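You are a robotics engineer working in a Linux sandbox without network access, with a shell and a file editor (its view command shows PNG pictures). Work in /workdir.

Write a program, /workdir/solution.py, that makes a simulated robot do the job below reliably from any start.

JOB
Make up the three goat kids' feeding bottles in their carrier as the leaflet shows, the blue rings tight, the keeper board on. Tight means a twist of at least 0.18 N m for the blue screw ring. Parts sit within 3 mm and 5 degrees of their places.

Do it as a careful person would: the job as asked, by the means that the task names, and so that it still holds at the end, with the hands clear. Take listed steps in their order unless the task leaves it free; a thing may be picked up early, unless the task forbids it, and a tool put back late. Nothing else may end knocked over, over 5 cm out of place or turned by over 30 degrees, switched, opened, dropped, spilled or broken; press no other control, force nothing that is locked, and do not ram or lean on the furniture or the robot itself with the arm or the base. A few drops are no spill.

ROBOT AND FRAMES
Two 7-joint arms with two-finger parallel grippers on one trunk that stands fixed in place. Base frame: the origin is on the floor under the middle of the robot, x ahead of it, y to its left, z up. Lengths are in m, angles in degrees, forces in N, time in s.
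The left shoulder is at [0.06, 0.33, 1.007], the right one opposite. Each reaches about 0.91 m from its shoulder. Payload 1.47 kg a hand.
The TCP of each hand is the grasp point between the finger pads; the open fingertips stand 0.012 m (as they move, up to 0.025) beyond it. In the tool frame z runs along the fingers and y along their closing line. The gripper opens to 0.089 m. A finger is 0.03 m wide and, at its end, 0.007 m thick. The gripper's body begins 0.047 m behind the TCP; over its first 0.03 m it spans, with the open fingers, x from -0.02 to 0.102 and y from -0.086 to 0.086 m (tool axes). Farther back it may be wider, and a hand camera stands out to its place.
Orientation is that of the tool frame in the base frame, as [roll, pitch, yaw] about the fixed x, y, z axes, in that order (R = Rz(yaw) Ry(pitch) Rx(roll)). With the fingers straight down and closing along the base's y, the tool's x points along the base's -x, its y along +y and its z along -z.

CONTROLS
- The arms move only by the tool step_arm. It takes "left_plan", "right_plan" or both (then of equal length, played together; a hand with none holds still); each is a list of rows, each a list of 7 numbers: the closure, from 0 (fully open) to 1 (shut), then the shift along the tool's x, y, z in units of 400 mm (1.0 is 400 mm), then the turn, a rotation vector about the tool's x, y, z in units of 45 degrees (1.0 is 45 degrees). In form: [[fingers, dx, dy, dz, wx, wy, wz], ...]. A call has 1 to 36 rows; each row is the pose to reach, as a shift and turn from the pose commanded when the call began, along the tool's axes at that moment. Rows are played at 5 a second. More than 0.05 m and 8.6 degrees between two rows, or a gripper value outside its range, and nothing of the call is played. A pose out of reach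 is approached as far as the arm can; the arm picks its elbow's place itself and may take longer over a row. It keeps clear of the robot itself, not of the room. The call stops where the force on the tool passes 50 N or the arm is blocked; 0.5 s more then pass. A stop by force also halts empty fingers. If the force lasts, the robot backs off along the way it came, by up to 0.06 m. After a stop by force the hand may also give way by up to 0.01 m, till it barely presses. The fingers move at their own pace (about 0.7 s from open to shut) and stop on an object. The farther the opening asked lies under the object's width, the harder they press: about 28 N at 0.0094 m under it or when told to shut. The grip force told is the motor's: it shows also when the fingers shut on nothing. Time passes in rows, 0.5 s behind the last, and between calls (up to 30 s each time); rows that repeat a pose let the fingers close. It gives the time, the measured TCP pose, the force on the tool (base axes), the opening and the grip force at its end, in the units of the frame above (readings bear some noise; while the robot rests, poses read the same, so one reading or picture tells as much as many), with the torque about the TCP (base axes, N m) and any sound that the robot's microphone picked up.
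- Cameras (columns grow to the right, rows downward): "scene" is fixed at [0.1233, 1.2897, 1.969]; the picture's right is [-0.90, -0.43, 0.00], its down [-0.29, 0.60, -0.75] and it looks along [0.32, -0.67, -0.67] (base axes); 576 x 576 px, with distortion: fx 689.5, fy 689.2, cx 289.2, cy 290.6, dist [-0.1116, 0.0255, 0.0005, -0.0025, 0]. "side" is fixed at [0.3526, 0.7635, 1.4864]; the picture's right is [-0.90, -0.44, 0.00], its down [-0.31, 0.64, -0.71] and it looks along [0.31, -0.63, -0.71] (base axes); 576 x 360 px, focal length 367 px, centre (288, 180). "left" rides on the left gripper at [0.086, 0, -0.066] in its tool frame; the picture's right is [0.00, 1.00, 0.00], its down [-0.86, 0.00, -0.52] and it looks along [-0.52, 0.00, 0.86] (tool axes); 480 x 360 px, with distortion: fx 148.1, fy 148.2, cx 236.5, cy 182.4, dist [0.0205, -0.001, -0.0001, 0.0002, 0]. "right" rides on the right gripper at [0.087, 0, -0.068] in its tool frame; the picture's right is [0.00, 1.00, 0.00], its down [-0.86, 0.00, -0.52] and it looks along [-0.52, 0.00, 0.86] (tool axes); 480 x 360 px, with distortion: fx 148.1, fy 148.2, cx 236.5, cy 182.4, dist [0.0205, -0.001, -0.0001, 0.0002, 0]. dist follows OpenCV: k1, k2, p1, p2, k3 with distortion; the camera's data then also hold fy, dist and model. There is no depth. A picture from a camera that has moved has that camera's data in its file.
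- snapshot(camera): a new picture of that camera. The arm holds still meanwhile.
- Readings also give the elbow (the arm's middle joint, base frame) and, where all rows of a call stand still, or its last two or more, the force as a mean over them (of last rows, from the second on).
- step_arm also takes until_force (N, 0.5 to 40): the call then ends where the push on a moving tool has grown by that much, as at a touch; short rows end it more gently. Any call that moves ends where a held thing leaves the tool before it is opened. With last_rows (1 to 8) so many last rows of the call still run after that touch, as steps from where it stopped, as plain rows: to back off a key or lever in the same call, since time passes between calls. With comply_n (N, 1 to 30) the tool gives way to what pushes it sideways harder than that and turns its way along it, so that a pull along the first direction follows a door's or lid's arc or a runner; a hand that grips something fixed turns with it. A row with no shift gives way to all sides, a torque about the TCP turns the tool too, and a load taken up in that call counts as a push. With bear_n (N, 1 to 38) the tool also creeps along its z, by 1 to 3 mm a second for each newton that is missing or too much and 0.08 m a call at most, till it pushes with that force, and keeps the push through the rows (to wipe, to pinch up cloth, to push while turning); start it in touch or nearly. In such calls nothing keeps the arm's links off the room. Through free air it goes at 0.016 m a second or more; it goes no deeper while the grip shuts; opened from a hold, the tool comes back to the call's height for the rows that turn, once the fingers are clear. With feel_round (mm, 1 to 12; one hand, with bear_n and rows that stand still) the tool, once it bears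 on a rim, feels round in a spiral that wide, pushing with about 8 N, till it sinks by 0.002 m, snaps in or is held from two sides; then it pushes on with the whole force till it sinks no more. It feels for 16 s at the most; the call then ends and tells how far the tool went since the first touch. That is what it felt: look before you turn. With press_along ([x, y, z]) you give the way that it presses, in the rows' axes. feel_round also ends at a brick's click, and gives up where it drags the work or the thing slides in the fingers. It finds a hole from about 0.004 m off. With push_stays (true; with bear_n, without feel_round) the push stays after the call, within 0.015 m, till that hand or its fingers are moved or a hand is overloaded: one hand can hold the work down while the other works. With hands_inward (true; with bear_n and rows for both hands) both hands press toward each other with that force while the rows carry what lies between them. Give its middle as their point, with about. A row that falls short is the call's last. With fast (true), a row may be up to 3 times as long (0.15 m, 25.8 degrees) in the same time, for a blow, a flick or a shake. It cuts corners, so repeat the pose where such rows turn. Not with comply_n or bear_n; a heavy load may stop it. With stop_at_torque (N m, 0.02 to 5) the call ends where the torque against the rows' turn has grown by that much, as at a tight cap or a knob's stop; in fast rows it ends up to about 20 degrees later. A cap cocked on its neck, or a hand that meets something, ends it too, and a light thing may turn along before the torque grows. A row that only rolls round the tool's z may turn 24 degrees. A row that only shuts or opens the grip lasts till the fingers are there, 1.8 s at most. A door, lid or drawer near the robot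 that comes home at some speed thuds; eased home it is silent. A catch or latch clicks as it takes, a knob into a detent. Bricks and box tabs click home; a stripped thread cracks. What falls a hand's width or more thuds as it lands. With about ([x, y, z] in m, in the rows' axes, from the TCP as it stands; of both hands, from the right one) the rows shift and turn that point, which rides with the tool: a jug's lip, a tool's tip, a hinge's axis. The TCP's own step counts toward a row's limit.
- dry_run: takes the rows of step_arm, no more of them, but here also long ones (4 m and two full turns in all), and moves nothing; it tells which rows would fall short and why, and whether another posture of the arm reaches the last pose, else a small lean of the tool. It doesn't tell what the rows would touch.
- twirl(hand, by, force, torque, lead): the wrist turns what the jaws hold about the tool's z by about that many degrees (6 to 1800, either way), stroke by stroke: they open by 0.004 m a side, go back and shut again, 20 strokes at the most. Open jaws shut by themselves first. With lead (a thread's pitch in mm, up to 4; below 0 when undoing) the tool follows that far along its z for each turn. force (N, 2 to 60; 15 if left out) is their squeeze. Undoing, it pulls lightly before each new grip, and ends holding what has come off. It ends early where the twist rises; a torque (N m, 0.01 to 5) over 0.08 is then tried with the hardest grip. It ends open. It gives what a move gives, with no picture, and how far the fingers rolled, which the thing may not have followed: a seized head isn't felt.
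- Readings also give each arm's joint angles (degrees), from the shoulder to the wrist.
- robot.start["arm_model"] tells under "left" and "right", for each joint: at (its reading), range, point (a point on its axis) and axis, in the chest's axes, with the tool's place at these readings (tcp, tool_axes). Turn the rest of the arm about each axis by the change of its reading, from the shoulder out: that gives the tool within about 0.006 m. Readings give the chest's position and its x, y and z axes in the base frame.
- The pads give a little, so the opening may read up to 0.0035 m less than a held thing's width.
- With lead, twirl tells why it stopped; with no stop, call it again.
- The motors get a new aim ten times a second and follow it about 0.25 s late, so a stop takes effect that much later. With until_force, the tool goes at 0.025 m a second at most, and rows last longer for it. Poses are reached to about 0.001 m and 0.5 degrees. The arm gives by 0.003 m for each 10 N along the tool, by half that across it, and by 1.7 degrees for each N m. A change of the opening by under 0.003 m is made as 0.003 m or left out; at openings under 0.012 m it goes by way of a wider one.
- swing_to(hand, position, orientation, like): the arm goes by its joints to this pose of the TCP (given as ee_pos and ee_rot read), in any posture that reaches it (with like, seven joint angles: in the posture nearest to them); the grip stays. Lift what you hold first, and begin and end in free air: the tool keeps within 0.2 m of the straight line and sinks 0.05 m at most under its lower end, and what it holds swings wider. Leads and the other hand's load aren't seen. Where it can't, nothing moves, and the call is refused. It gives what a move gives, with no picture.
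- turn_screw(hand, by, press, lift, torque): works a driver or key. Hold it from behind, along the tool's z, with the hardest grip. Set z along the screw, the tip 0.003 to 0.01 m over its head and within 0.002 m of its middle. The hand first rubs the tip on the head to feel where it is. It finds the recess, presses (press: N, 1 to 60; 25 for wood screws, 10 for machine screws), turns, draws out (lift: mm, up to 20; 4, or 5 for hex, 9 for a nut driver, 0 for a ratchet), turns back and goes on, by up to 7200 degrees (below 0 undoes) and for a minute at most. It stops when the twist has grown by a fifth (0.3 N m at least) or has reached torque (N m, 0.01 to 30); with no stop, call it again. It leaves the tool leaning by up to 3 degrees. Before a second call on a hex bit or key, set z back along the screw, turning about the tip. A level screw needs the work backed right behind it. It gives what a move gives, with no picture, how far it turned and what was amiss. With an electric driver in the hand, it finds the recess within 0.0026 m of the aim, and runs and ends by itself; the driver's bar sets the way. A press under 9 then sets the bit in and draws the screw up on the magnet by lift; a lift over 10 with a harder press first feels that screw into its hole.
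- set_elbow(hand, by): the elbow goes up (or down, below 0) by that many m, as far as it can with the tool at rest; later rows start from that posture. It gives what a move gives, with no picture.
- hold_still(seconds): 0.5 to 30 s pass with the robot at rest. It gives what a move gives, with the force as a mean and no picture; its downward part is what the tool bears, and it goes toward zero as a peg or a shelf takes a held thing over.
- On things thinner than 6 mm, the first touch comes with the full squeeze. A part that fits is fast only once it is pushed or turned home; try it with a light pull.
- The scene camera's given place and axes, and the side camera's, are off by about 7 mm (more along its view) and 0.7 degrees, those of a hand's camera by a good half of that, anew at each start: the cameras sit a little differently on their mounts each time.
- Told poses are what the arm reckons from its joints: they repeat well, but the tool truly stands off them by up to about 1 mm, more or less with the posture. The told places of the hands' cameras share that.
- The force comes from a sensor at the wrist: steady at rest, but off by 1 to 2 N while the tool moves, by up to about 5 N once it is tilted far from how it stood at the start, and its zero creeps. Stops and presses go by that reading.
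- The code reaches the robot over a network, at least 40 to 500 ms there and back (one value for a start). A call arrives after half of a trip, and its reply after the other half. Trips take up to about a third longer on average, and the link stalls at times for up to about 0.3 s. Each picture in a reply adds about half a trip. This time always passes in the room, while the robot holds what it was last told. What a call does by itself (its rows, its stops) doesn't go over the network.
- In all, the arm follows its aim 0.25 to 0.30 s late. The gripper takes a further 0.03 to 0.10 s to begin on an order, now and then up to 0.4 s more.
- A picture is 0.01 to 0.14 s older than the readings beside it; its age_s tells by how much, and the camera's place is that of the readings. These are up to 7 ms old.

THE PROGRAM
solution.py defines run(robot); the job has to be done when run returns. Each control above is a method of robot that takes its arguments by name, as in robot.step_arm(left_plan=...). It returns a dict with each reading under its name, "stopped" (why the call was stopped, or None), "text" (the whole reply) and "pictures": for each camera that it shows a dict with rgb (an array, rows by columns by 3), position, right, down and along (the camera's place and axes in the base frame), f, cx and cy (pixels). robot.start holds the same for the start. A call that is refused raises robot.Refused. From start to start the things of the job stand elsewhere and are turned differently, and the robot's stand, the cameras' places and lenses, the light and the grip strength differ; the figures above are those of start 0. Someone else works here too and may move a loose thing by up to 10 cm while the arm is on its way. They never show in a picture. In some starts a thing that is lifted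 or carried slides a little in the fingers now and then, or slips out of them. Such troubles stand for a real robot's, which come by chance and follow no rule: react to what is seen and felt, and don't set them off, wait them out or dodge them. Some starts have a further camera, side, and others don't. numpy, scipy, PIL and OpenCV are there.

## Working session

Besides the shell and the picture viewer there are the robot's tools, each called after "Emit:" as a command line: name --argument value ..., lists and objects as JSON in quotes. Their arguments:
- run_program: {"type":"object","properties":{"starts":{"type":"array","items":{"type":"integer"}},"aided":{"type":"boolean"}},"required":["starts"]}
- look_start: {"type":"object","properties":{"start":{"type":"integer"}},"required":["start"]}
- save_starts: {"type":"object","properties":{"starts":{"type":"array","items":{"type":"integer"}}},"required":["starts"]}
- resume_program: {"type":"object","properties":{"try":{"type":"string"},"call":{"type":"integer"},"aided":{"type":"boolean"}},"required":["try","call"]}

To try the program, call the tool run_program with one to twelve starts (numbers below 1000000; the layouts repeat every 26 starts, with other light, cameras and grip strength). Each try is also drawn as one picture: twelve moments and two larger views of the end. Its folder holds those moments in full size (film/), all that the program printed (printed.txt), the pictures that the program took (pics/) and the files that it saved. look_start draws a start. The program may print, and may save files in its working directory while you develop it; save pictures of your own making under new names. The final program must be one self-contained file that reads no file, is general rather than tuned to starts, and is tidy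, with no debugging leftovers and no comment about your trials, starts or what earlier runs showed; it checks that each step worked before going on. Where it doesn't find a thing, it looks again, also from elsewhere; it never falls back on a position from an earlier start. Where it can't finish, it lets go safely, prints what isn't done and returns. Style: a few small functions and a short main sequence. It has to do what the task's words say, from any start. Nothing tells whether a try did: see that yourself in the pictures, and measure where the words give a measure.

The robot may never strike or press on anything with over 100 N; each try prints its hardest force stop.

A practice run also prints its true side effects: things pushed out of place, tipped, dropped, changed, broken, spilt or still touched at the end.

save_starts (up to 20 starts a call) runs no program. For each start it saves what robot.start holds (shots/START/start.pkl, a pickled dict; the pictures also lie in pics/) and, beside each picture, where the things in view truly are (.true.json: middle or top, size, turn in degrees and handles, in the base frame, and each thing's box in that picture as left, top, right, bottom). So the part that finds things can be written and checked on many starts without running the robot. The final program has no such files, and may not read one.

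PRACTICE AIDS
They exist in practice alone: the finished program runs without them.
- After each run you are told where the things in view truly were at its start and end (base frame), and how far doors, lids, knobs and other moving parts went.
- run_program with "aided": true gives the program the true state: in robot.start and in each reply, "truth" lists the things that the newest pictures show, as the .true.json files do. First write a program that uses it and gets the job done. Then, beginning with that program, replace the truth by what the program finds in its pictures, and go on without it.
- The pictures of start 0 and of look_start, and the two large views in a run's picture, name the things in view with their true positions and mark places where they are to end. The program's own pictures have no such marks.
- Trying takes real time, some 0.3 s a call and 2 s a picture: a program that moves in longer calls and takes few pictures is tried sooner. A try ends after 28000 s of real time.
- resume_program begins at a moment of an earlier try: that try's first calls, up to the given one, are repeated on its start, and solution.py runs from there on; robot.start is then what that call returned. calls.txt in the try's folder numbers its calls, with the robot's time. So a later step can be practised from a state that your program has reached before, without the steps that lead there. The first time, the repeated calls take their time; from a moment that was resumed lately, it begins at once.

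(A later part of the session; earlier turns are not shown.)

Emit:
run_program --starts '[120,121,122,123,124,125,126,127,128,129,130,131]' --aided true

```text
start 120: the program ran to its end; ended at 830 s after 525 calls; force stops 0; side effects: none; picture: runs/056_start120/film.png
truly, at the start (base frame, m): wooden bottle carrier middle [0.689, 0.142, 0.807], turned -88.0 degrees; square feeding bottle middle [0.597, 0.407, 0.799], turned -78.0 degrees; yellow flow valve middle [0.56, -0.063, 0.751], turned -114.0 degrees; red rubber teat middle [0.666, -0.069, 0.764], turned -71.0 degrees; square feeding bottle middle [0.6, 0.493, 0.799], turned -89.0 degrees; yellow flow valve middle [0.548, -0.133, 0.751], turned -96.0 degrees; red rubber teat middle [0.695, -0.141, 0.764], turned -105.0 degrees; square feeding bottle middle [0.68, 0.397, 0.799], turned -111.0 degrees; yellow flow valve middle [0.63, -0.254, 0.751], turned -106.0 degrees; red rubber teat middle [0.704, -0.214, 0.764], turned -90.0 degrees; dark keeper board middle [0.583, 0.124, 0.746], turned -86.0 degrees; blue screw ring middle [0.79, 0.01, 0.751], turned -7.0 degrees; blue screw ring middle [0.753, -0.061, 0.751], turned -17.0 degrees; blue screw ring middle [0.783, -0.227, 0.751], turned -5.0 degrees
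truly, at the end (base frame, m): wooden bottle carrier middle [0.689, 0.142, 0.807], turned -88.0 degrees; square feeding bottle middle [0.691, 0.058, 0.814], turned -91.0 degrees; yellow flow valve middle [0.689, 0.142, 0.876], turned -95.0 degrees; red rubber teat middle [0.691, 0.058, 0.899], turned -75.0 degrees; square feeding bottle middle [0.689, 0.142, 0.814], turned -91.0 degrees; yellow flow valve middle [0.691, 0.058, 0.876], turned -77.0 degrees; red rubber teat middle [0.689, 0.142, 0.899], turned -89.0 degrees; square feeding bottle middle [0.686, 0.226, 0.814], turned -90.0 degrees; yellow flow valve middle [0.687, 0.226, 0.876], turned -72.0 degrees; red rubber teat middle [0.687, 0.226, 0.899], turned -56.0 degrees; dark keeper board middle [0.689, 0.142, 0.862], turned -88.0 degrees; blue screw ring middle [0.691, 0.058, 0.87], turned -10.0 degrees; blue screw ring middle [0.689, 0.142, 0.87], turned -57.0 degrees; blue screw ring middle [0.686, 0.226, 0.87], turned 4.0 degrees
retest grip 21.4 +1:0.35/1 +1:0.30/1 +0:0.35/1

start 121: the program ran to its end; ended at 982 s after 593 calls; force stops 0; side effects: none; picture: runs/056_start121/film.png
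truly, at the start (base frame, m): wooden bottle carrier middle [0.735, 0.159, 0.807], turned -83.0 degrees; square feeding bottle middle [0.563, 0.41, 0.799], turned -79.0 degrees; yellow flow valve middle [0.665, -0.111, 0.751], turned -92.0 degrees; red rubber teat middle [0.665, -0.026, 0.764], turned -68.0 degrees; square feeding bottle middle [0.732, 0.538, 0.799], turned -101.0 degrees; yellow flow valve middle [0.576, -0.133, 0.751], turned -107.0 degrees; red rubber teat middle [0.732, -0.16, 0.764], turned -107.0 degrees; square feeding bottle middle [0.724, 0.411, 0.799], turned -81.0 degrees; yellow flow valve middle [0.591, -0.248, 0.751], turned -80.0 degrees; red rubber teat middle [0.693, -0.23, 0.764], turned -100.0 degrees; dark keeper board middle [0.563, 0.14, 0.746], turned -96.0 degrees; blue screw ring middle [0.751, -0.061, 0.751], turned -12.0 degrees; blue screw ring middle [0.84, -0.125, 0.751], turned 37.0 degrees; blue screw ring middle [0.826, -0.215, 0.751], turned 5.0 degrees
truly, at the end (base frame, m): wooden bottle carrier middle [0.735, 0.159, 0.807], turned -83.0 degrees; square feeding bottle middle [0.745, 0.076, 0.814], turned -85.0 degrees; yellow flow valve middle [0.746, 0.076, 0.876], turned -85.0 degrees; red rubber teat middle [0.745, 0.076, 0.899], turned -75.0 degrees; square feeding bottle middle [0.725, 0.242, 0.814], turned -85.0 degrees; yellow flow valve middle [0.735, 0.159, 0.876], turned -74.0 degrees; red rubber teat middle [0.735, 0.158, 0.899], turned -87.0 degrees; square feeding bottle middle [0.735, 0.159, 0.814], turned -86.0 degrees; yellow flow valve middle [0.725, 0.243, 0.876], turned -46.0 degrees; red rubber teat middle [0.725, 0.242, 0.899], turned -71.0 degrees; dark keeper board middle [0.736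, 0.158, 0.862], turned -83.0 degrees; blue screw ring middle [0.745, 0.076, 0.87], turned -95.0 degrees; blue screw ring middle [0.735, 0.159, 0.87], turned 58.0 degrees; blue screw ring middle [0.725, 0.242, 0.87], turned 19.0 degrees
retest grip 27.7 +2:0.31/1 +0:0.39/1 +0:0.26/1

start 122: the program ran to its end; ended at 860 s after 505 calls; force stops 0; side effects: none; picture: runs/056_start122/film.png
truly, at the start (base frame, m): wooden bottle carrier middle [0.718, 0.147, 0.807], turned -103.0 degrees; square feeding bottle middle [0.562, 0.378, 0.799], turned -98.0 degrees; yellow flow valve middle [0.568, -0.041, 0.751], turned -77.0 degrees; red rubber teat middle [0.648, -0.066, 0.764], turned -111.0 degrees; square feeding bottle middle [0.641, 0.533, 0.799], turned -71.0 degrees; yellow flow valve middle [0.58, -0.131, 0.751], turned -93.0 degrees; red rubber teat middle [0.678, -0.133, 0.764], turned -97.0 degrees; square feeding bottle middle [0.713, 0.391, 0.799], turned -75.0 degrees; yellow flow valve middle [0.641, -0.262, 0.751], turned -86.0 degrees; red rubber teat middle [0.725, -0.25, 0.764], turned -89.0 degrees; dark keeper board middle [0.571, 0.168, 0.746], turned -80.0 degrees; blue screw ring middle [0.761, -0.082, 0.751], turned -5.0 degrees; blue screw ring middle [0.84, -0.138, 0.751], turned 8.0 degrees; blue screw ring middle [0.855, -0.214, 0.751], turned -2.0 degrees
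truly, at the end (base frame, m): wooden bottle carrier middle [0.72, 0.147, 0.807], turned -104.0 degrees; square feeding bottle middle [0.7, 0.065, 0.814], turned -107.0 degrees; yellow flow valve middle [0.72, 0.146, 0.876], turned -55.0 degrees; red rubber teat middle [0.7, 0.066, 0.899], turned -108.0 degrees; square feeding bottle middle [0.72, 0.147, 0.814], turned -106.0 degrees; yellow flow valve middle [0.7, 0.065, 0.876], turned -78.0 degrees; red rubber teat middle [0.72, 0.147, 0.899], turned -77.0 degrees; square feeding bottle middle [0.74, 0.228, 0.814], turned -106.0 degrees; yellow flow valve middle [0.741, 0.228, 0.876], turned -45.0 degrees; red rubber teat middle [0.741, 0.228, 0.899], turned -47.0 degrees; dark keeper board middle [0.721, 0.146, 0.862], turned -104.0 degrees; blue screw ring middle [0.7, 0.065, 0.87], turned -3.0 degrees; blue screw ring middle [0.72, 0.147, 0.87], turned 38.0 degrees; blue screw ring middle [0.74, 0.228, 0.87], turned 82.0 degrees
retest grip 25.8 +0:0.30/1 +0:0.23/1 +0:0.30/1

start 123: the program ran to its end; ended at 906 s after 580 calls; force stops 0; side effects: none; picture: runs/056_start123/film.png
truly, at the start (base frame, m): wooden bottle carrier middle [0.705, 0.191, 0.807], turned -90.0 degrees; square feeding bottle middle [0.55, 0.399, 0.799], turned -87.0 degrees; yellow flow valve middle [0.651, -0.078, 0.751], turned -72.0 degrees; red rubber teat middle [0.611, -0.009, 0.764], turned -62.0 degrees; square feeding bottle middle [0.66, 0.529, 0.799], turned -110.0 degrees; yellow flow valve middle [0.654, -0.171, 0.751], turned -67.0 degrees; red rubber teat middle [0.724, -0.098, 0.764], turned -94.0 degrees; square feeding bottle middle [0.72, 0.386, 0.799], turned -91.0 degrees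; yellow flow valve middle [0.59, -0.207, 0.751], turned -59.0 degrees; red rubber teat middle [0.768, -0.242, 0.764], turned -70.0 degrees; dark keeper board middle [0.596, 0.186, 0.746], turned -84.0 degrees; blue screw ring middle [0.767, 0.001, 0.751], turned 9.0 degrees; blue screw ring middle [0.901, -0.115, 0.751], turned 17.0 degrees; blue screw ring middle [0.83, -0.066, 0.751], turned 0.0 degrees
truly, at the end (base frame, m): wooden bottle carrier middle [0.705, 0.191, 0.807], turned -90.0 degrees; square feeding bottle middle [0.705, 0.191, 0.814], turned -93.0 degrees; yellow flow valve middle [0.705, 0.107, 0.876], turned -62.0 degrees; red rubber teat middle [0.705, 0.107, 0.899], turned -58.0 degrees; square feeding bottle middle [0.705, 0.107, 0.814], turned -93.0 degrees; yellow flow valve middle [0.705, 0.276, 0.876], turned -35.0 degrees; red rubber teat middle [0.704, 0.192, 0.899], turned -79.0 degrees; square feeding bottle middle [0.705, 0.275, 0.814], turned -93.0 degrees; yellow flow valve middle [0.705, 0.191, 0.876], turned -30.0 degrees; red rubber teat middle [0.705, 0.276, 0.899], turned -26.0 degrees; dark keeper board middle [0.705, 0.19, 0.862], turned -90.0 degrees; blue screw ring middle [0.705, 0.191, 0.87], turned -12.0 degrees; blue screw ring middle [0.705, 0.275, 0.87], turned 18.0 degrees; blue screw ring middle [0.705, 0.107, 0.87], turned -20.0 degrees
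retest grip 27.6 +0:0.32/1 +0:0.38/1 +0:0.24/1

start 124: the program ran to its end; ended at 907 s after 539 calls; force stops 0; side effects: none; picture: runs/056_start124/film.png
truly, at the start (base frame, m): wooden bottle carrier middle [0.675, 0.158, 0.807], turned -89.0 degrees; square feeding bottle middle [0.606, 0.36, 0.799], turned -74.0 degrees; yellow flow valve middle [0.565, -0.064, 0.751], turned -78.0 degrees; red rubber teat middle [0.673, -0.069, 0.764], turned -100.0 degrees; square feeding bottle middle [0.573, 0.497, 0.799], turned -101.0 degrees; yellow flow valve middle [0.547, -0.136, 0.751], turned -108.0 degrees; red rubber teat middle [0.728, -0.165, 0.764], turned -86.0 degrees; square feeding bottle middle [0.715, 0.381, 0.799], turned -54.0 degrees; yellow flow valve middle [0.606, -0.168, 0.751], turned -90.0 degrees; red rubber teat middle [0.666, -0.15, 0.764], turned -102.0 degrees; dark keeper board middle [0.576, 0.141, 0.746], turned -91.0 degrees; blue screw ring middle [0.804, -0.004, 0.751], turned -9.0 degrees; blue screw ring middle [0.756, -0.07, 0.751], turned -5.0 degrees; blue screw ring middle [0.734, -0.242, 0.751], turned 6.0 degrees
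truly, at the end (base frame, m): wooden bottle carrier middle [0.675, 0.158, 0.807], turned -89.0 degrees; square feeding bottle middle [0.675, 0.158, 0.814], turned -91.0 degrees; yellow flow valve middle [0.675, 0.158, 0.876], turned -59.0 degrees; red rubber teat middle [0.676, 0.075, 0.899], turned -99.0 degrees; square feeding bottle middle [0.673, 0.242, 0.814], turned -91.0 degrees; yellow flow valve middle [0.677, 0.075, 0.876], turned -93.0 degrees; red rubber teat middle [0.673, 0.242, 0.899], turned -57.0 degrees; square feeding bottle middle [0.677, 0.074, 0.814], turned -91.0 degrees; red rubber teat middle [0.675, 0.158, 0.899], turned -75.0 degrees; dark keeper board middle [0.676, 0.158, 0.862], turned -89.0 degrees; blue screw ring middle [0.675, 0.158, 0.87], turned 8.0 degrees; blue screw ring middle [0.677, 0.074, 0.87], turned -51.0 degrees; blue screw ring middle [0.673, 0.242, 0.87], turned 18.0 degrees
retest grip 24.5 +0:0.32/1 -1:0.28/1 +0:0.31/1

start 125: the program ran to its end; ended at 887 s after 527 calls; force stops 0; side effects: none; picture: runs/056_start125/film.png
truly, at the start (base frame, m): wooden bottle carrier middle [0.691, 0.148, 0.807], turned -87.0 degrees; square feeding bottle middle [0.561, 0.369, 0.799], turned -98.0 degrees; yellow flow valve middle [0.569, -0.069, 0.751], turned -104.0 degrees; red rubber teat middle [0.681, -0.04, 0.764], turned -105.0 degrees; square feeding bottle middle [0.63, 0.53, 0.799], turned -85.0 degrees; yellow flow valve middle [0.648, -0.11, 0.751], turned -101.0 degrees; red rubber teat middle [0.709, -0.129, 0.764], turned -94.0 degrees; square feeding bottle middle [0.642, 0.436, 0.799], turned -66.0 degrees; yellow flow valve middle [0.577, -0.165, 0.751], turned -96.0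 degrees; red rubber teat middle [0.703, -0.234, 0.764], turned -58.0 degrees; dark keeper board middle [0.572, 0.15, 0.746], turned -86.0 degrees; blue screw ring middle [0.81, -0.019, 0.751], turned -15.0 degrees; blue screw ring middle [0.767, -0.103, 0.751], turned 7.0 degrees; blue screw ring middle [0.856, -0.22, 0.751], turned 22.0 degrees
truly, at the end (base frame, m): wooden bottle carrier middle [0.691, 0.149, 0.807], turned -86.0 degrees; square feeding bottle middle [0.691, 0.149, 0.814], turned -88.0 degrees; yellow flow valve middle [0.686, 0.233, 0.876], turned -81.0 degrees; red rubber teat middle [0.691, 0.149, 0.899], turned -149.0 degrees; square feeding bottle middle [0.686, 0.233, 0.814], turned -89.0 degrees; yellow flow valve middle [0.696, 0.065, 0.876], turned -90.0 degrees; red rubber teat middle [0.696, 0.065, 0.899], turned -87.0 degrees; square feeding bottle middle [0.696, 0.065, 0.814], turned -88.0 degrees; yellow flow valve middle [0.691, 0.149, 0.876], turned -69.0 degrees; red rubber teat middle [0.686, 0.233, 0.899], turned -30.0 degrees; dark keeper board middle [0.692, 0.149, 0.862], turned -87.0 degrees; blue screw ring middle [0.691, 0.149, 0.87], turned 3.0 degrees; blue screw ring middle [0.696, 0.065, 0.87], turned -8.0 degrees; blue screw ring middle [0.686, 0.233, 0.87], turned 31.0 degrees
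retest grip 25.6 +1:0.29/1 +3:0.34/2 +0:0.29/1

start 126: the program ran to its end; ended at 941 s after 509 calls; force stops 0; side effects: none; picture: runs/056_start126/film.png
truly, at the start (base frame, m): wooden bottle carrier middle [0.729, 0.139, 0.807], turned -68.0 degrees; square feeding bottle middle [0.683, 0.345, 0.799], turned -88.0 degrees; yellow flow valve middle [0.586, -0.054, 0.751], turned -106.0 degrees; red rubber teat middle [0.652, -0.073, 0.764], turned -82.0 degrees; square feeding bottle middle [0.596, 0.453, 0.799], turned -63.0 degrees; yellow flow valve middle [0.553, -0.144, 0.751], turned -116.0 degrees; red rubber teat middle [0.666, -0.132, 0.764], turned -75.0 degrees; square feeding bottle middle [0.731, 0.452, 0.799], turned -58.0 degrees; yellow flow valve middle [0.592, -0.239, 0.751], turned -100.0 degrees; red rubber teat middle [0.687, -0.214, 0.764], turned -120.0 degrees; dark keeper board middle [0.589, 0.177, 0.746], turned -89.0 degrees; blue screw ring middle [0.747, -0.083, 0.751], turned -16.0 degrees; blue screw ring middle [0.858, -0.081, 0.751], turned 29.0 degrees; blue screw ring middle [0.781, -0.168, 0.751], turned -26.0 degrees
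truly, at the end (base frame, m): wooden bottle carrier middle [0.729, 0.139, 0.807], turned -68.0 degrees; square feeding bottle middle [0.698, 0.217, 0.814], turned -71.0 degrees; yellow flow valve middle [0.76, 0.06, 0.876], turned -93.0 degrees; red rubber teat middle [0.76, 0.06, 0.899], turned -70.0 degrees; square feeding bottle middle [0.729, 0.139, 0.814], turned -71.0 degrees; yellow flow valve middle [0.729, 0.139, 0.876], turned -91.0 degrees; red rubber teat middle [0.729, 0.138, 0.899], turned -58.0 degrees; square feeding bottle middle [0.76, 0.061, 0.814], turned -71.0 degrees; yellow flow valve middle [0.698, 0.217, 0.876], turned -68.0 degrees; red rubber teat middle [0.698, 0.217, 0.899], turned -97.0 degrees; dark keeper board middle [0.729, 0.139, 0.862], turned -69.0 degrees; blue screw ring middle [0.76, 0.061, 0.87], turned -10.0 degrees; blue screw ring middle [0.698, 0.217, 0.87], turned 47.0 degrees; blue screw ring middle [0.729, 0.139, 0.87], turned 6.0 degrees
retest grip 27.9 +1:0.35/1 +1:0.24/1 +0:0.36/1

start 127: the program ran to its end; ended at 618 s after 298 calls; force stops 0; side effects: pw teat is still touched; picture: runs/056_start127/film.png
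truly, at the start (base frame, m): wooden bottle carrier middle [0.707, 0.144, 0.807], turned -80.0 degrees; square feeding bottle middle [0.559, 0.391, 0.799], turned -101.0 degrees; yellow flow valve middle [0.57, 0.004, 0.751], turned -77.0 degrees; red rubber teat middle [0.685, -0.071, 0.764], turned -97.0 degrees; square feeding bottle middle [0.57, 0.523, 0.799], turned -60.0 degrees; yellow flow valve middle [0.547, -0.113, 0.751], turned -123.0 degrees; red rubber teat middle [0.692, -0.138, 0.764], turned -89.0 degrees; square feeding bottle middle [0.694, 0.409, 0.799], turned -83.0 degrees; yellow flow valve middle [0.618, -0.112, 0.751], turned -67.0 degrees; red rubber teat middle [0.677, -0.251, 0.764], turned -96.0 degrees; dark keeper board middle [0.557, 0.188, 0.746], turned -93.0 degrees; blue screw ring middle [0.769, -0.088, 0.751], turned -4.0 degrees; blue screw ring middle [0.858, -0.164, 0.751], turned -14.0 degrees; blue screw ring middle [0.777, -0.161, 0.751], turned 26.0 degrees
truly, at the end (base frame, m): wooden bottle carrier middle [0.707, 0.144, 0.807], turned -80.0 degrees; square feeding bottle middle [0.692, 0.227, 0.814], turned -82.0 degrees; yellow flow valve middle [0.57, 0.004, 0.751], turned -77.0 degrees; red rubber teat middle [0.502, -0.421, 0.984], turned -130.0 degrees; square feeding bottle middle [0.72, 0.061, 0.814], turned -80.0 degrees; yellow flow valve middle [0.78, 0.501, 0.751], turned -68.0 degrees; red rubber teat middle [0.692, -0.138, 0.764], turned -89.0 degrees; square feeding bottle middle [0.706, 0.143, 0.814], turned -82.0 degrees; yellow flow valve middle [0.72, 0.061, 0.88], turned -12.0 degrees; red rubber teat middle [0.677, -0.251, 0.764], turned -96.0 degrees; dark keeper board middle [0.557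, 0.188, 0.746], turned -93.0 degrees; blue screw ring middle [0.769, -0.088, 0.751], turned -4.0 degrees; blue screw ring middle [0.858, -0.164, 0.751], turned -14.0 degrees; blue screw ring middle [0.777, -0.161, 0.751], turned 26.0 degrees
Stopped: a valve does not go home. Not fitted: valve, valve, valve, teat, teat, teat, ring, ring, ring, board

start 128: the program ran to its end; ended at 1252 s after 645 calls; force stops 0; side effects: none; picture: runs/056_start128/film.png
truly, at the start (base frame, m): wooden bottle carrier middle [0.699, 0.167, 0.807], turned -85.0 degrees; square feeding bottle middle [0.549, 0.39, 0.799], turned -91.0 degrees; yellow flow valve middle [0.577, -0.054, 0.751], turned -87.0 degrees; red rubber teat middle [0.704, -0.045, 0.764], turned -108.0 degrees; square feeding bottle middle [0.729, 0.52, 0.799], turned -89.0 degrees; yellow flow valve middle [0.553, -0.112, 0.751], turned -99.0 degrees; red rubber teat middle [0.682, -0.116, 0.764], turned -63.0 degrees; square feeding bottle middle [0.806, 0.309, 0.799], turned -97.0 degrees; yellow flow valve middle [0.559, -0.213, 0.751], turned -74.0 degrees; red rubber teat middle [0.654, -0.248, 0.764], turned -98.0 degrees; dark keeper board middle [0.573, 0.193, 0.746], turned -89.0 degrees; blue screw ring middle [0.797, 0.018, 0.751], turned -18.0 degrees; blue screw ring middle [0.867, -0.116, 0.751], turned -25.0 degrees; blue screw ring middle [0.758, -0.229, 0.751], turned -26.0 degrees
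truly, at the end (base frame, m): wooden bottle carrier middle [0.698, 0.167, 0.807], turned -85.0 degrees; square feeding bottle middle [0.706, 0.084, 0.814], turned -87.0 degrees; yellow flow valve middle [0.698, 0.168, 0.876], turned -66.0 degrees; red rubber teat middle [0.706, 0.083, 0.899], turned -123.0 degrees; square feeding bottle middle [0.698, 0.167, 0.814], turned -87.0 degrees; yellow flow valve middle [0.706, 0.083, 0.876], turned -82.0 degrees; red rubber teat middle [0.698, 0.167, 0.899], turned -44.0 degrees; square feeding bottle middle [0.691, 0.251, 0.814], turned 93.0 degrees; yellow flow valve middle [0.691, 0.251, 0.876], turned -36.0 degrees; red rubber teat middle [0.691, 0.25, 0.899], turned -58.0 degrees; dark keeper board middle [0.698, 0.167, 0.862], turned -85.0 degrees; blue screw ring middle [0.698, 0.167, 0.87], turned -55.0 degrees; blue screw ring middle [0.691, 0.251, 0.87], turned -14.0 degrees; blue screw ring middle [0.706, 0.084, 0.87], turned -24.0 degrees
retest grip 27.1 +1:0.31/1 +0:0.41/1 +0:0.24/1

start 129: the program ran to its end; ended at 812 s after 520 calls; force stops 0; side effects: none; picture: runs/056_start129/film.png
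truly, at the start (base frame, m): wooden bottle carrier middle [0.695, 0.15, 0.807], turned -94.0 degrees; square feeding bottle middle [0.568, 0.4, 0.799], turned -86.0 degrees; yellow flow valve middle [0.587, -0.033, 0.751], turned -57.0 degrees; red rubber teat middle [0.666, -0.039, 0.764], turned -54.0 degrees; square feeding bottle middle [0.656, 0.525, 0.799], turned -79.0 degrees; yellow flow valve middle [0.683, -0.181, 0.751], turned -106.0 degrees; red rubber teat middle [0.649, -0.118, 0.764], turned -97.0 degrees; square feeding bottle middle [0.674, 0.388, 0.799], turned -54.0 degrees; yellow flow valve middle [0.587, -0.121, 0.751], turned -94.0 degrees; red rubber teat middle [0.762, -0.244, 0.764], turned -79.0 degrees; dark keeper board middle [0.569, 0.179, 0.746], turned -87.0 degrees; blue screw ring middle [0.75, -0.072, 0.751], turned -10.0 degrees; blue screw ring middle [0.847, -0.091, 0.751], turned -22.0 degrees; blue screw ring middle [0.778, -0.171, 0.751], turned -19.0 degrees
truly, at the end (base frame, m): wooden bottle carrier middle [0.695, 0.15, 0.807], turned -94.0 degrees; square feeding bottle middle [0.695, 0.15, 0.814], turned -97.0 degrees; yellow flow valve middle [0.688, 0.066, 0.876], turned -50.0 degrees; red rubber teat middle [0.694, 0.15, 0.899], turned -102.0 degrees; square feeding bottle middle [0.701, 0.233, 0.814], turned -97.0 degrees; yellow flow valve middle [0.701, 0.234, 0.876], turned -78.0 degrees; red rubber teat middle [0.688, 0.065, 0.899], turned -96.0 degrees; square feeding bottle middle [0.688, 0.066, 0.814], turned -97.0 degrees; yellow flow valve middle [0.694, 0.15, 0.876], turned -73.0 degrees; red rubber teat middle [0.701, 0.234, 0.899], turned -42.0 degrees; dark keeper board middle [0.694,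 0.149, 0.862], turned -94.0 degrees; blue screw ring middle [0.688, 0.066, 0.87], turned -44.0 degrees; blue screw ring middle [0.701, 0.233, 0.87], turned -26.0 degrees; blue screw ring middle [0.695, 0.15, 0.87], turned 12.0 degrees
retest grip 24.3 +0:0.21/1 +0:0.34/1 +0:0.39/1

start 130: the program ran to its end; ended at 835 s after 514 calls; force stops 0; side effects: none; picture: runs/056_start130/film.png
truly, at the start (base frame, m): wooden bottle carrier middle [0.729, 0.137, 0.807], turned -87.0 degrees; square feeding bottle middle [0.555, 0.38, 0.799], turned -103.0 degrees; yellow flow valve middle [0.568, -0.014, 0.751], turned -116.0 degrees; red rubber teat middle [0.714, -0.063, 0.764], turned -65.0 degrees; square feeding bottle middle [0.565, 0.515, 0.799], turned -71.0 degrees; yellow flow valve middle [0.605, -0.1, 0.751], turned -87.0 degrees; red rubber teat middle [0.728, -0.139, 0.764], turned -98.0 degrees; square feeding bottle middle [0.718, 0.391, 0.799], turned -105.0 degrees; yellow flow valve middle [0.619, -0.166, 0.751], turned -71.0 degrees; red rubber teat middle [0.695, -0.215, 0.764], turned -81.0 degrees; dark keeper board middle [0.592, 0.185, 0.746], turned -101.0 degrees; blue screw ring middle [0.844, -0.05, 0.751], turned 24.0 degrees; blue screw ring middle [0.776, -0.054, 0.751], turned -4.0 degrees; blue screw ring middle [0.795, -0.155, 0.751], turned -22.0 degrees
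truly, at the end (base frame, m): wooden bottle carrier middle [0.73, 0.136, 0.807], turned -88.0 degrees; square feeding bottle middle [0.73, 0.136, 0.814], turned -91.0 degrees; yellow flow valve middle [0.727, 0.22, 0.876], turned -91.0 degrees; red rubber teat middle [0.733, 0.053, 0.899], turned -97.0 degrees; square feeding bottle middle [0.732, 0.052, 0.814], turned -91.0 degrees; yellow flow valve middle [0.733, 0.052, 0.876], turned -79.0 degrees; red rubber teat middle [0.73, 0.136, 0.899], turned -77.0 degrees; square feeding bottle middle [0.727, 0.22, 0.814], turned -90.0 degrees; yellow flow valve middle [0.73, 0.136, 0.876], turned -49.0 degrees; red rubber teat middle [0.727, 0.221, 0.899], turned -57.0 degrees; dark keeper board middle [0.73, 0.135, 0.862], turned -89.0 degrees; blue screw ring middle [0.727, 0.22, 0.87], turned 12.0 degrees; blue screw ring middle [0.73, 0.136, 0.87], turned -14.0 degrees; blue screw ring middle [0.732, 0.052, 0.87], turned -29.0 degrees
retest grip 28.1 -1:0.28/1 +0:0.46/1 +1:0.32/1

start 131: the program ran to its end; ended at 1065 s after 584 calls; force stops 0; side effects: none; picture: runs/056_start131/film.png
truly, at the start (base frame, m): wooden bottle carrier middle [0.75, 0.152, 0.807], turned -97.0 degrees; square feeding bottle middle [0.625, 0.331, 0.799], turned -77.0 degrees; yellow flow valve middle [0.652, -0.133, 0.751], turned -82.0 degrees; red rubber teat middle [0.668, -0.068, 0.764], turned -86.0 degrees; square feeding bottle middle [0.661, 0.528, 0.799], turned -60.0 degrees; yellow flow valve middle [0.582, -0.092, 0.751], turned -123.0 degrees; red rubber teat middle [0.739, -0.176, 0.764], turned -96.0 degrees; square feeding bottle middle [0.746, 0.366, 0.799], turned -94.0 degrees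; yellow flow valve middle [0.586, -0.217, 0.751], turned -80.0 degrees; red rubber teat middle [0.655, -0.191, 0.764], turned -92.0 degrees; dark keeper board middle [0.571, 0.125, 0.746], turned -83.0 degrees; blue screw ring middle [0.764, -0.061, 0.751], turned 30.0 degrees; blue screw ring middle [0.866, -0.152, 0.751], turned 3.0 degrees; blue screw ring middle [0.741, -0.251, 0.751], turned -7.0 degrees
truly, at the end (base frame, m): wooden bottle carrier middle [0.75, 0.152, 0.807], turned -97.0 degrees; square feeding bottle middle [0.75, 0.151, 0.814], turned -100.0 degrees; yellow flow valve middle [0.739, 0.068, 0.876], turned -70.0 degrees; red rubber teat middle [0.739, 0.069, 0.899], turned -74.0 degrees; square feeding bottle middle [0.739, 0.068, 0.814], turned -100.0 degrees; yellow flow valve middle [0.75, 0.151, 0.876], turned -104.0 degrees; red rubber teat middle [0.761, 0.235, 0.899], turned -63.0 degrees; square feeding bottle middle [0.761, 0.235, 0.814], turned -100.0 degrees; yellow flow valve middle [0.76, 0.235, 0.876], turned -44.0 degrees; red rubber teat middle [0.75, 0.152, 0.899], turned -68.0 degrees; dark keeper board middle [0.75, 0.151, 0.862], turned -98.0 degrees; blue screw ring middle [0.739, 0.068, 0.87], turned -46.0 degrees; blue screw ring middle [0.761, 0.235, 0.87], turned 5.0 degrees; blue screw ring middle [0.75, 0.151, 0.87], turned 32.0 degrees
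retest grip 22.6 +0:0.34/1 +0:0.28/1 +0:0.29/1
```

```bash
cd /workdir; cat dev/brief; grep -v twist runs/056_start127/log.txt | sed -n '14,200p' | cut -c1-190
```

```text
#!/bin/bash
# dev/brief RUNPREFIX : only the unusual lines
cd /workdir; for d in runs/$1*; do echo "== $d $(grep -c DONE $d/log.txt) done; passes $(grep -c set_down $d/log.txt); twists $(grep screwed $d/log.txt | awk '{printf "%s ", $4}') $(tail -1 $d/log.txt)"; grep -E "TEXT|DROP|SLIP|TROUBLE|Error|line |take.*False|sits.*False|REJ|MOVED|UNSEEN|SEARCHED|DRAWN|ROOM|FALL" $d/log.txt | sed -E 's/ q\[[^]]*\]//; s/ f \[[^]]*\]//; s/ s-?[0-9.]+\/-?[0-9]+//' | cut -c1-${W:-170}; done
 178.1  aim #20 held bottle e[0.4 -1.1 1.1] tilt1/0 y1.0 s0.96/415 | target carrier e[-1.8 -0.9 0.5] tilt0/0 y-0.6 s0.91/3417 | MISS [-2.2 0.2]
 195.1   lower bottle short 1.0 lat [1.8 -1.2] f [ 0.3 -0.2  0.4] stop True q[-19,32,32,96,-14,42,-16] call 76 
 198.4   sits bottle True [-1.1 0.7 1.2] tilt 1.1 s1.00 ([0.692, 0.227, 0.814], 0)
 198.4 DONE #21 bottle call 79
 215.7 take #23 left True valve [ 0.619 -0.112  0.759] h-38 l15 open 0.0141 q[20,52,26,77,-30,42,16]
 218.8  aim #24 held valve e[-0.4 -0.2 0.7] tilt0/0 s0.87/218 | target bottle e[-1.1 -0.2 0.0] tilt0/0 y-9.0 s-1.00/-1 | MISS [-0.7 -0.0]
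 227.6    TEXT 96 fit_part/put_on/lower stopped in row 5 (left hand): the held thing left the tool; the commanded pose is now the 
 227.6    DROP left [0.717, 0.0612, 0.9144] 0.0 valve {'name': 'yellow flow valve', 'centre': [0.72, 0.06, 0.88], 'size': [0.035, 0.035, 0.023], 'yaw': -20.0, 'tilt': 66, 'foot_top_z': [0.85
 227.6   lower valve short 9.6 lat [-0.1 -0.5] f [-0.4  0.   0.4] stop True q[5,42,26,73,-21,54,11] call 98 REJ
 232.8   sits valve False [-3.6 -0.7 -6.2] tilt 1.3 s0.81 ([0.72, 0.06, 0.881], 27)
 232.8 TROUBLE in fit_part a valve did not stay in its place call 101
 237.0   MOVED #26 target [ 0.686 -0.069] by [-33.1 -129.0] valve e[115.7 -72.7 0.4] tilt0/0 s0.87/218
 237.0 take #26 left False valve [ 0.686 -0.069  0.74 ] h-12 l15 open 0.0279 q[8,41,23,69,-21,58,21]
 259.8 take #28 right True valve [ 0.686 -0.07   0.759] h33 l15 open 0.0147 q[-7,49,36,88,-37,39,10]
 263.9    SLIP? #29 valve e[73.5 -66.8 70.4] tilt0/0 s0.87/218 open 0.0147
 275.4   lower valve short 0.1 lat [-0.2 -0.1] f [ 0.1 -0.3  0.1] stop True q[-17,34,32,116,-39,24,27] call 122 
 278.1 set_down right [ 0.618 -0.18   0.824]
 288.1   UNSEEN #30 valve e[72.8 -67.1 0.4] tilt0/0 s0.87/218
 290.4   UNSEEN #31 valve e[72.8 -67.1 0.4] tilt0/0 s0.87/218
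 424.7 TROUBLE in search a valve is lost call 194
 448.1 take #60 left True valve [ 0.546 -0.113  0.76 ] h-42 l15 open 0.0141 q[6,49,44,94,-49,41,29]
 451.4  aim #61 held valve e[0.5 -0.1 0.8] tilt0/0 s0.86/205 | target bottle e[-1.2 -0.3 0.0] tilt0/0 y-10.0 s-1.00/-1 | MISS [-1.7 -0.1]
 455.8   lower valve short 28.4 lat [0.4 -0.4] f [-0.3 -0.5  0.9] stop True q[-5,47,44,70,-36,60,17] call 207 REJ
 457.3   lower valve short 28.4 lat [0.7 -0.7] f [-0.2  0.   1.5] stop True q[-5,47,44,71,-36,59,17] call 208 REJ
 459.1  aim #62 held valve e[-0.3 -1.0 0.4] tilt1/0 s0.86/205 | target bottle e[-0.7 -0.1 0.0] tilt0/0 y-10.0 s-1.00/-1 | MISS [-0.5 0.9]
 463.2   lower valve short 28.9 lat [0.5 -0.5] f [-0.4 -0.2  0.9] stop True q[-5,46,43,71,-35,59,17] call 212 REJ
 464.7   lower valve short 28.8 lat [0.8 -0.6] f [ 0.1 -0.3  1.4] stop True q[-5,46,42,72,-35,58,17] call 213 REJ
 466.6  aim #63 held valve e[-0.3 -1.0 1.0] tilt0/0 s0.86/205 | target bottle e[-0.8 -0.3 0.0] tilt0/0 y-10.0 s-1.00/-1 | MISS [-0.5 0.6]
 470.7   lower valve short 28.6 lat [0.4 -0.4] f [-0.4 -0.1  0.6] stop True q[-4,46,41,71,-33,59,16] call 217 REJ
 472.3   lower valve short 28.5 lat [0.5 -0.4] f [-0.8 -0.6  1.1] stop True q[-4,45,41,72,-33,58,16] call 218 REJ
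 472.3 TROUBLE in put_on a valve does not go home call 218
 495.3   lower valve short 0.9 lat [0.0 0.3] f [-0.3  0.   0.1] stop True q[-31,61,27,65,-32,44,15] call 228 
 498.1 set_down left [0.778 0.52  0.825]
 508.9 take #68 left True valve [0.78  0.519 0.76 ] h15 l15 open 0.0141 q[-30,59,26,64,-30,48,14]
 513.4  aim #69 held valve e[0.5 -0.7 0.6] tilt0/0 s0.86/205 | target bottle e[-1.1 0.1 0.0] tilt0/0 y-9.0 s-1.00/-1 | MISS [-1.7 0.8]
 517.4   lower valve short 28.8 lat [0.6 -0.4] f [0.  0.1 0.8] stop True q[-2,46,40,70,-33,59,16] call 242 REJ
 518.9   lower valve short 28.9 lat [0.7 -0.3] f [-0.5 -0.1  1.5] stop True q[-2,46,40,71,-33,58,16] call 243 REJ
 520.8  aim #70 held valve e[-0.3 -0.3 0.6] tilt0/0 s0.86/205 | target bottle e[-0.8 -0.4 0.0] tilt0/0 y-10.0 s-1.00/-1 | MISS [-0.5 -0.0]
 524.8   lower valve short 28.2 lat [-0.0 0.1] f [-0.3 -0.2  0.6] stop True q[-2,46,38,70,-32,59,16] call 247 REJ
 526.3   lower valve short 28.2 lat [0.5 -0.3] f [-0.3 -0.1  1.3] stop True q[-2,45,38,70,-32,59,16] call 248 REJ
 528.2  aim #71 held valve e[0.0 0.4 0.6] tilt0/0 s0.86/205 | target bottle e[-1.0 0.1 0.0] tilt0/0 y-11.0 s-1.00/-1 | MISS [-1.1 -0.3]
 532.2   lower valve short 28.3 lat [1.1 -0.2] f [-0.5  0.   0.9] stop True q[-1,45,37,71,-31,58,15] call 252 REJ
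 533.7   lower valve short 28.2 lat [1.0 0.2] f [ 0.1 -0.2  1.1] stop True q[-1,45,37,70,-31,58,15] call 253 REJ
 533.7 TROUBLE in put_on a valve does not go home call 253
 551.4   lower valve short 0.0 lat [0.6 -0.2] f [-0.3 -0.2  0.3] stop True q[-27,60,23,66,-27,44,13] call 260 
 554.2 set_down left [0.779 0.501 0.824]
 567.7 take #75 left True valve [0.78  0.501 0.76 ] h13 l15 open 0.0141 q[-27,57,23,66,-25,46,12]
 572.1  aim #76 held valve e[0.4 -0.7 0.2] tilt0/0 s0.86/205 | target bottle e[-1.1 0.1 0.0] tilt0/0 y-11.0 s-1.00/-1 | MISS [-1.5 0.8]
 576.2   lower valve short 28.2 lat [0.2 0.3] f [-0.6 -0.2  0.7] stop True q[0,44,35,71,-28,58,14] call 276 REJ
 577.7   lower valve short 28.1 lat [-0.1 -0.2] f [ 0.  -0.2  0.5] stop True q[0,44,35,71,-28,58,14] call 277 REJ
 579.7  aim #77 held valve e[-0.3 -0.4 -0.6] tilt0/0 s0.86/205 | target bottle e[-1.4 -0.5 0.0] tilt0/0 y-10.0 s-1.00/-1 | MISS [-1.1 -0.0]
 583.7   lower valve short 27.7 lat [0.6 -0.7] f [-0.2  0.1  1.1] stop True q[0,44,34,71,-28,57,14] call 281 REJ
 585.2   lower valve short 27.4 lat [0.8 -0.1] f [-0.3 -0.4  1.1] stop True q[0,44,34,71,-27,57,13] call 282 REJ
 587.1  aim #78 held valve e[-0.6 -0.9 0.6] tilt1/0 s0.86/205 | target bottle e[-0.9 -0.5 0.0] tilt0/0 y-10.0 s-1.00/-1 | MISS [-0.2 0.4]
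 591.2   lower valve short 27.7 lat [0.3 0.0] f [-0.6 -0.3  1.2] stop True q[1,44,33,71,-27,57,13] call 286 REJ
 592.8   lower valve short 27.7 lat [0.7 -0.1] f [-0.5 -0.2  1. ] stop True q[1,43,33,72,-27,56,13] call 287 REJ
 592.8 TROUBLE in put_on a valve does not go home call 287
 610.4   lower valve short 0.2 lat [0.5 0.7] f [0.1 0.1 0.7] stop True q[-24,58,17,68,-21,42,11] call 294 
 613.2 set_down left [0.777 0.5   0.825]
 617.9 END cpu 88
```

View /workdir/runs/056_start127/film.png

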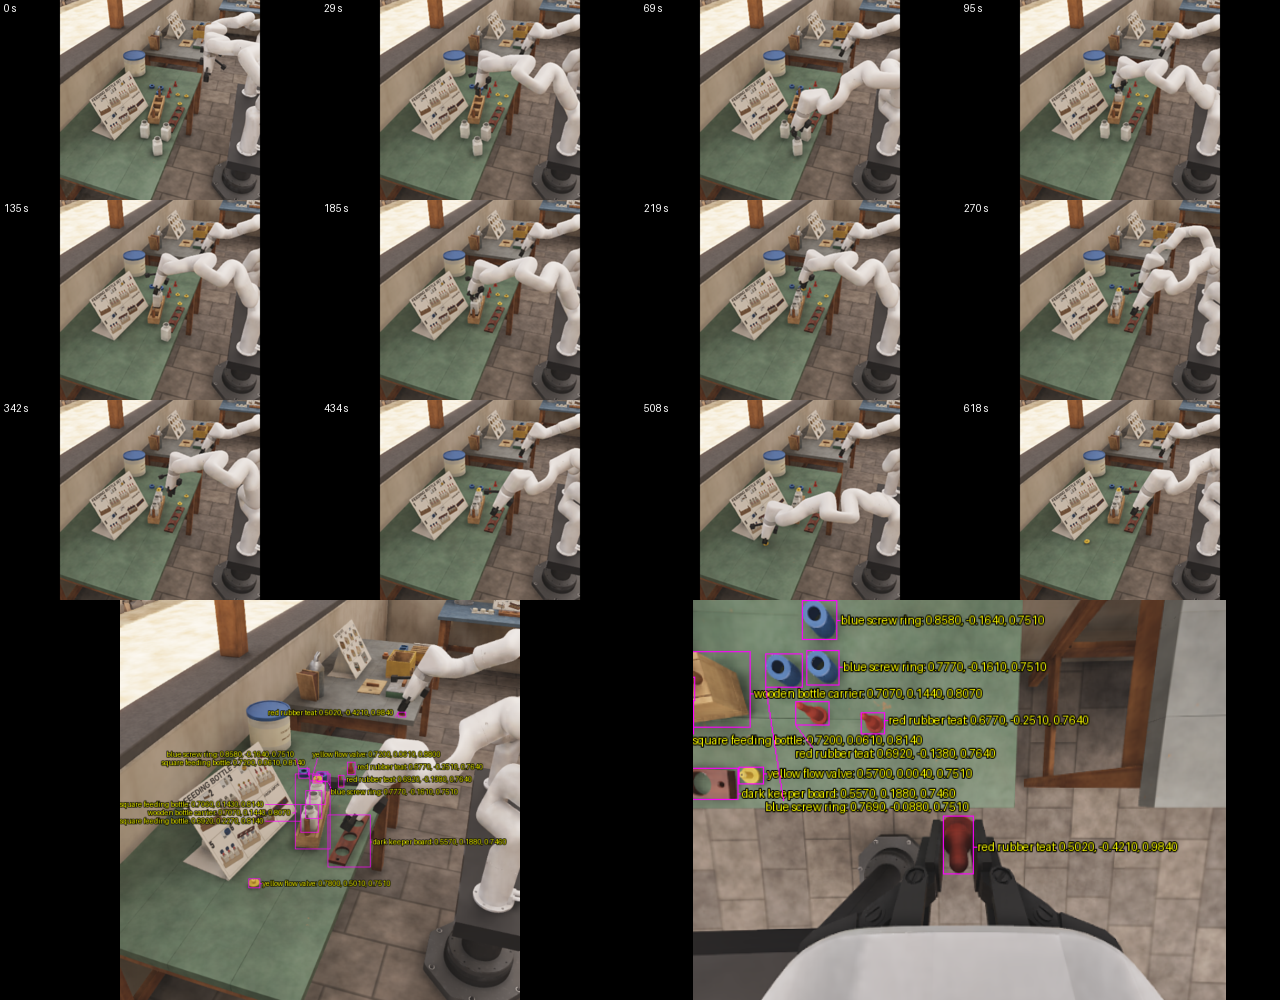

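```bash
cd /workdir; python3 dev/show.py 056_start127 25 26 61 27; cat dev/show.py | head -40; cat src/d_find.py
```

```text
26 fit_part/fetch/try_to_take left [0.718  0.0608 0.9493] 0.0279 clock 237.0
61 fit_part/put_on/aim left [0.6748 0.0781 0.9351] 0.0141 clock 451.4
27 fit_part/fetch/try_to_take right [ 0.6852 -0.0695  0.824 ] 0.0275 clock 248.6
import sys; sys.path.insert(0,'/workdir/dev')
from vlib import *
def shots(run):
    f=open(f'/workdir/runs/{run}/shots.pkl','rb'); out={}
    while True:
        try: s=pickle.load(f)
        except EOFError: return out
        s['pic']['rgb']=cv2.imdecode(s['pic']['rgb'],1); out[s['n']]=s
def things_of(s):
    ts=[]
    for k,p,R,h in s['things']:
        t=Thing(k,p); t.R=R; t.held=h; ts.append(t)
    return ts
if __name__=='__main__':
    run=sys.argv[1]; S=shots(run); ims=[]
    crop='c' in sys.argv[2]; ov='o' in sys.argv[2]
    for n in map(int,sys.argv[3:]):
        s=S[n]; v=view(s,s['mount']); ts=things_of(s)
        print(n,s['tag'],s['cam'],s['p'].round(4),s['opening'],'clock',s['clock'])
        im=draw(v,[t for t in ts if t.kind!='leaflet'] if ov else [],k=4 if crop else 2,box=(160,110,160,190) if crop else None,cover=False)
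        im=np.ascontiguousarray(im); cv2.putText(im,str(n),(5,25),0,.8,(255,255,0),2); ims.append(im)
    cols=3 if crop else 2
    while len(ims)%cols and len(ims)>cols: ims.append(np.zeros_like(ims[0]))
    im=np.vstack([np.hstack(ims[i:i+cols]) for i in range(0,len(ims),cols)])
    cv2.imwrite('/workdir/tmp/show.png',im[...,::-1])


FAIR, GOOD = 0.6, 0.8
# Tilts at which parts can rest on the table by themselves.
RESTS = {'bottle': (0, 90), 'valve': (0, 69, 134), 'teat': (0, 106), 'ring': (0, 90, 180)}
CELL = 0.004
GRID = np.stack(np.meshgrid(np.arange(0.42, 1.25, CELL), np.arange(-0.55, 0.8, CELL), indexing='ij'), -1)


def colour_map(kinds, views, known, z):
    """For each grid cell at this height, the share of the views in which it has one of the kinds' colours."""
    places = np.dstack([GRID, np.full(GRID.shape[:2], z)])
    votes, seen = 0.03, 0.1
    for view in views:
        pixels = view.project(places)
        free = sample(view.cover(known), pixels, 9.0) < z
        coloured = np.max([view.coloured_like(kind) for kind in kinds], 0)
        votes, seen = votes + free * sample(coloured, pixels), seen + free
    return np.float32(votes / seen)


def stencil(outline, yaw, openings=()):
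    half = int(np.hypot(*outline[:, :2].T).max() / CELL) + 5
    image = np.zeros((2 * half + 1,) * 2, np.float32)
    for value, rim in [(1.0, outline)] + [(0.0, rim) for rim in openings]:
        cells = (rim @ turn_about(UP, yaw).T)[:, 1::-1] / CELL + half
        cv2.fillConvexPoly(image, np.int32(cells * 16), value, shift=4)
    return image


def candidates(kind, views, known, count, load=(), fallen=False):
    """The places on the table where the kind's colour best fills its shape, and no more than that."""
    layers, yaws, scores = SOLIDS[kind][0], YAWS.get(kind, [0]), []
    if fallen and kind == 'bottle':
        layers, yaws = [slab(.057, .026, .026)], range(0, 180, 10)
    maps = [colour_map({kind, *(k for k, _ in load)}, views, known, TABLE + o[0, 2]) for o in layers]
    for yaw in yaws:
        score = 0
        for outline, image in zip(layers, maps):
            inside = stencil(outline, yaw, OPENINGS[kind] if kind == 'board' else ())
            around = cv2.dilate(inside, np.ones((7, 7))) - cv2.dilate(inside, np.ones((3, 3)))
            score = score + cv2.filter2D(image, -1, inside / inside.sum() - 0.6 * around / around.sum())
        scores.append(score / len(layers))
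    best, found = np.max(scores, 0) * (GRID[..., 0] > (0.75 if kind == 'leaflet' else 0.5)), []
    while len(found) < count and best.max() > 0.2:
        cell = np.unravel_index(best.argmax(), best.shape)
        found.append(Thing(kind, [*GRID[cell], TABLE], yaws[np.argmax([s[cell] for s in scores])]))
        best[np.linalg.norm(GRID - GRID[cell], axis=2) < 0.035] = 0
    return found


def measure(thing, views, others, **options):
    """A copy of the thing, moved to where the pictures show it. Its support tells how well they do."""
    trial = copy.copy(thing)
    fit([trial], views, others, **options)
    return trial


def is_new(thing, known):
    return all(np.linalg.norm(thing.middle - t.middle) > 0.02 for t in known if t.kind == thing.kind)


def find(kind, views, known, count=1, load=()):
    """Things of this kind that stand on the table and are not among the known ones."""
    found = []
    shifts = (*POCKETS, -0.015, 0.015) if kind in ('carrier', 'board') else (0,)
    turns = (0, -30, 30) if kind == 'bottle' else (0,)
    for guess in candidates(kind, views, known, count + 3, load) if count else ():
        thing = max((measure(Thing(kind, guess.at((x, 0, 0)), guess.yaw + turn, load), views, known + found,
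                             reaches=(10, 6, 4, 3, 2, 2)) for x in shifts for turn in turns), key=lambda t: t.support)
        if kind == 'bottle':
            thing.R = turn_about(UP, (thing.yaw + 135) % 90 - 135)
        if thing.support > FAIR and is_new(thing, known + found):
            found.append(thing)
        if len(found) == count:
            break
    return found


def lying(kind, place, pointing, tilt, roll=0):
    """A part that lies on the table at this place, rolled about its own axis."""
    thing = Thing(kind, place)
    thing.R = Rotation.from_euler('ZYZ', (pointing, tilt, roll), degrees=True).as_matrix()
    thing.p -= (*(thing.middle - thing.p)[:2], thing.corners[:, 2].min() - TABLE)
    return thing


def fallen_poses(guess):
    """The ways in which a part may lie or lean near the guessed place."""
    if guess.kind == 'bottle':
        ways = product((-.02, -.01, 0, .01, .02), (0, 180), (0, 45))
        return [lying('bottle', guess.at((x, 0, 0)), guess.yaw + turn, 90, roll) for x, turn, roll in ways]
    return [lying(guess.kind, guess.p, *way) for way in product(range(0, 360, 45), (30, *RESTS[guess.kind][1:]))]


def find_lost(thing, views, known):
    """The best match for a thing that may stand, lie or lean anywhere; None if there is none."""
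    kind = thing.kind
    found = [] if kind in SMALL else find(kind, views, known, load=thing.load)
    for guess in candidates(kind, views, known, 2, fallen=True) if kind in RESTS else ():
        nearest = sorted(views, key=lambda view: np.linalg.norm(view.eye - guess.p))[:5]
        trials = [measure(fallen, nearest, known, freedom=LYING) for fallen in fallen_poses(guess)]
        found += [t for t in trials if not t.upright or t.p[2] > TABLE + 0.008]
        found += [measure(guess, nearest, known)] if kind in SMALL else []
    enough = 50 if kind in SMALL else 170
    return max((t for t in found if t.support > FAIR and t.seen > enough and is_new(t, known)), default=None,
               key=lambda t: t.support + 0.1 * any(abs(t.tilt - rest) < 8 for rest in RESTS.get(kind, ())))


def locate(thing, views, others):
    """Update the thing's pose: near its place if it shows well there, else wherever it shows best."""
    best = measure(thing, views, others, freedom=STANDING if thing.upright else LYING)
    if thing.upright and (best.support < GOOD or np.linalg.norm(best.p - thing.p) > 0.004):
        best = max([best, *find(thing.kind, views, others, load=thing.load)], key=lambda t: t.support)
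    if best.support > FAIR:
        thing.p, thing.R = best.p, best.R
    return best.support > FAIR


def follow(thing, views, others):
    """Update the pose of a thing at the side of the pictures, only if they show plainly that it was moved."""
    here = measure(thing, views, others, reaches=(4, 2))
    if here.seen > 30 and here.support < 0.4:
        for found in find(thing.kind, views, others, load=thing.load):
            if found.support > GOOD and found.seen > 30:
                thing.p, thing.R = found.p, found.R
```

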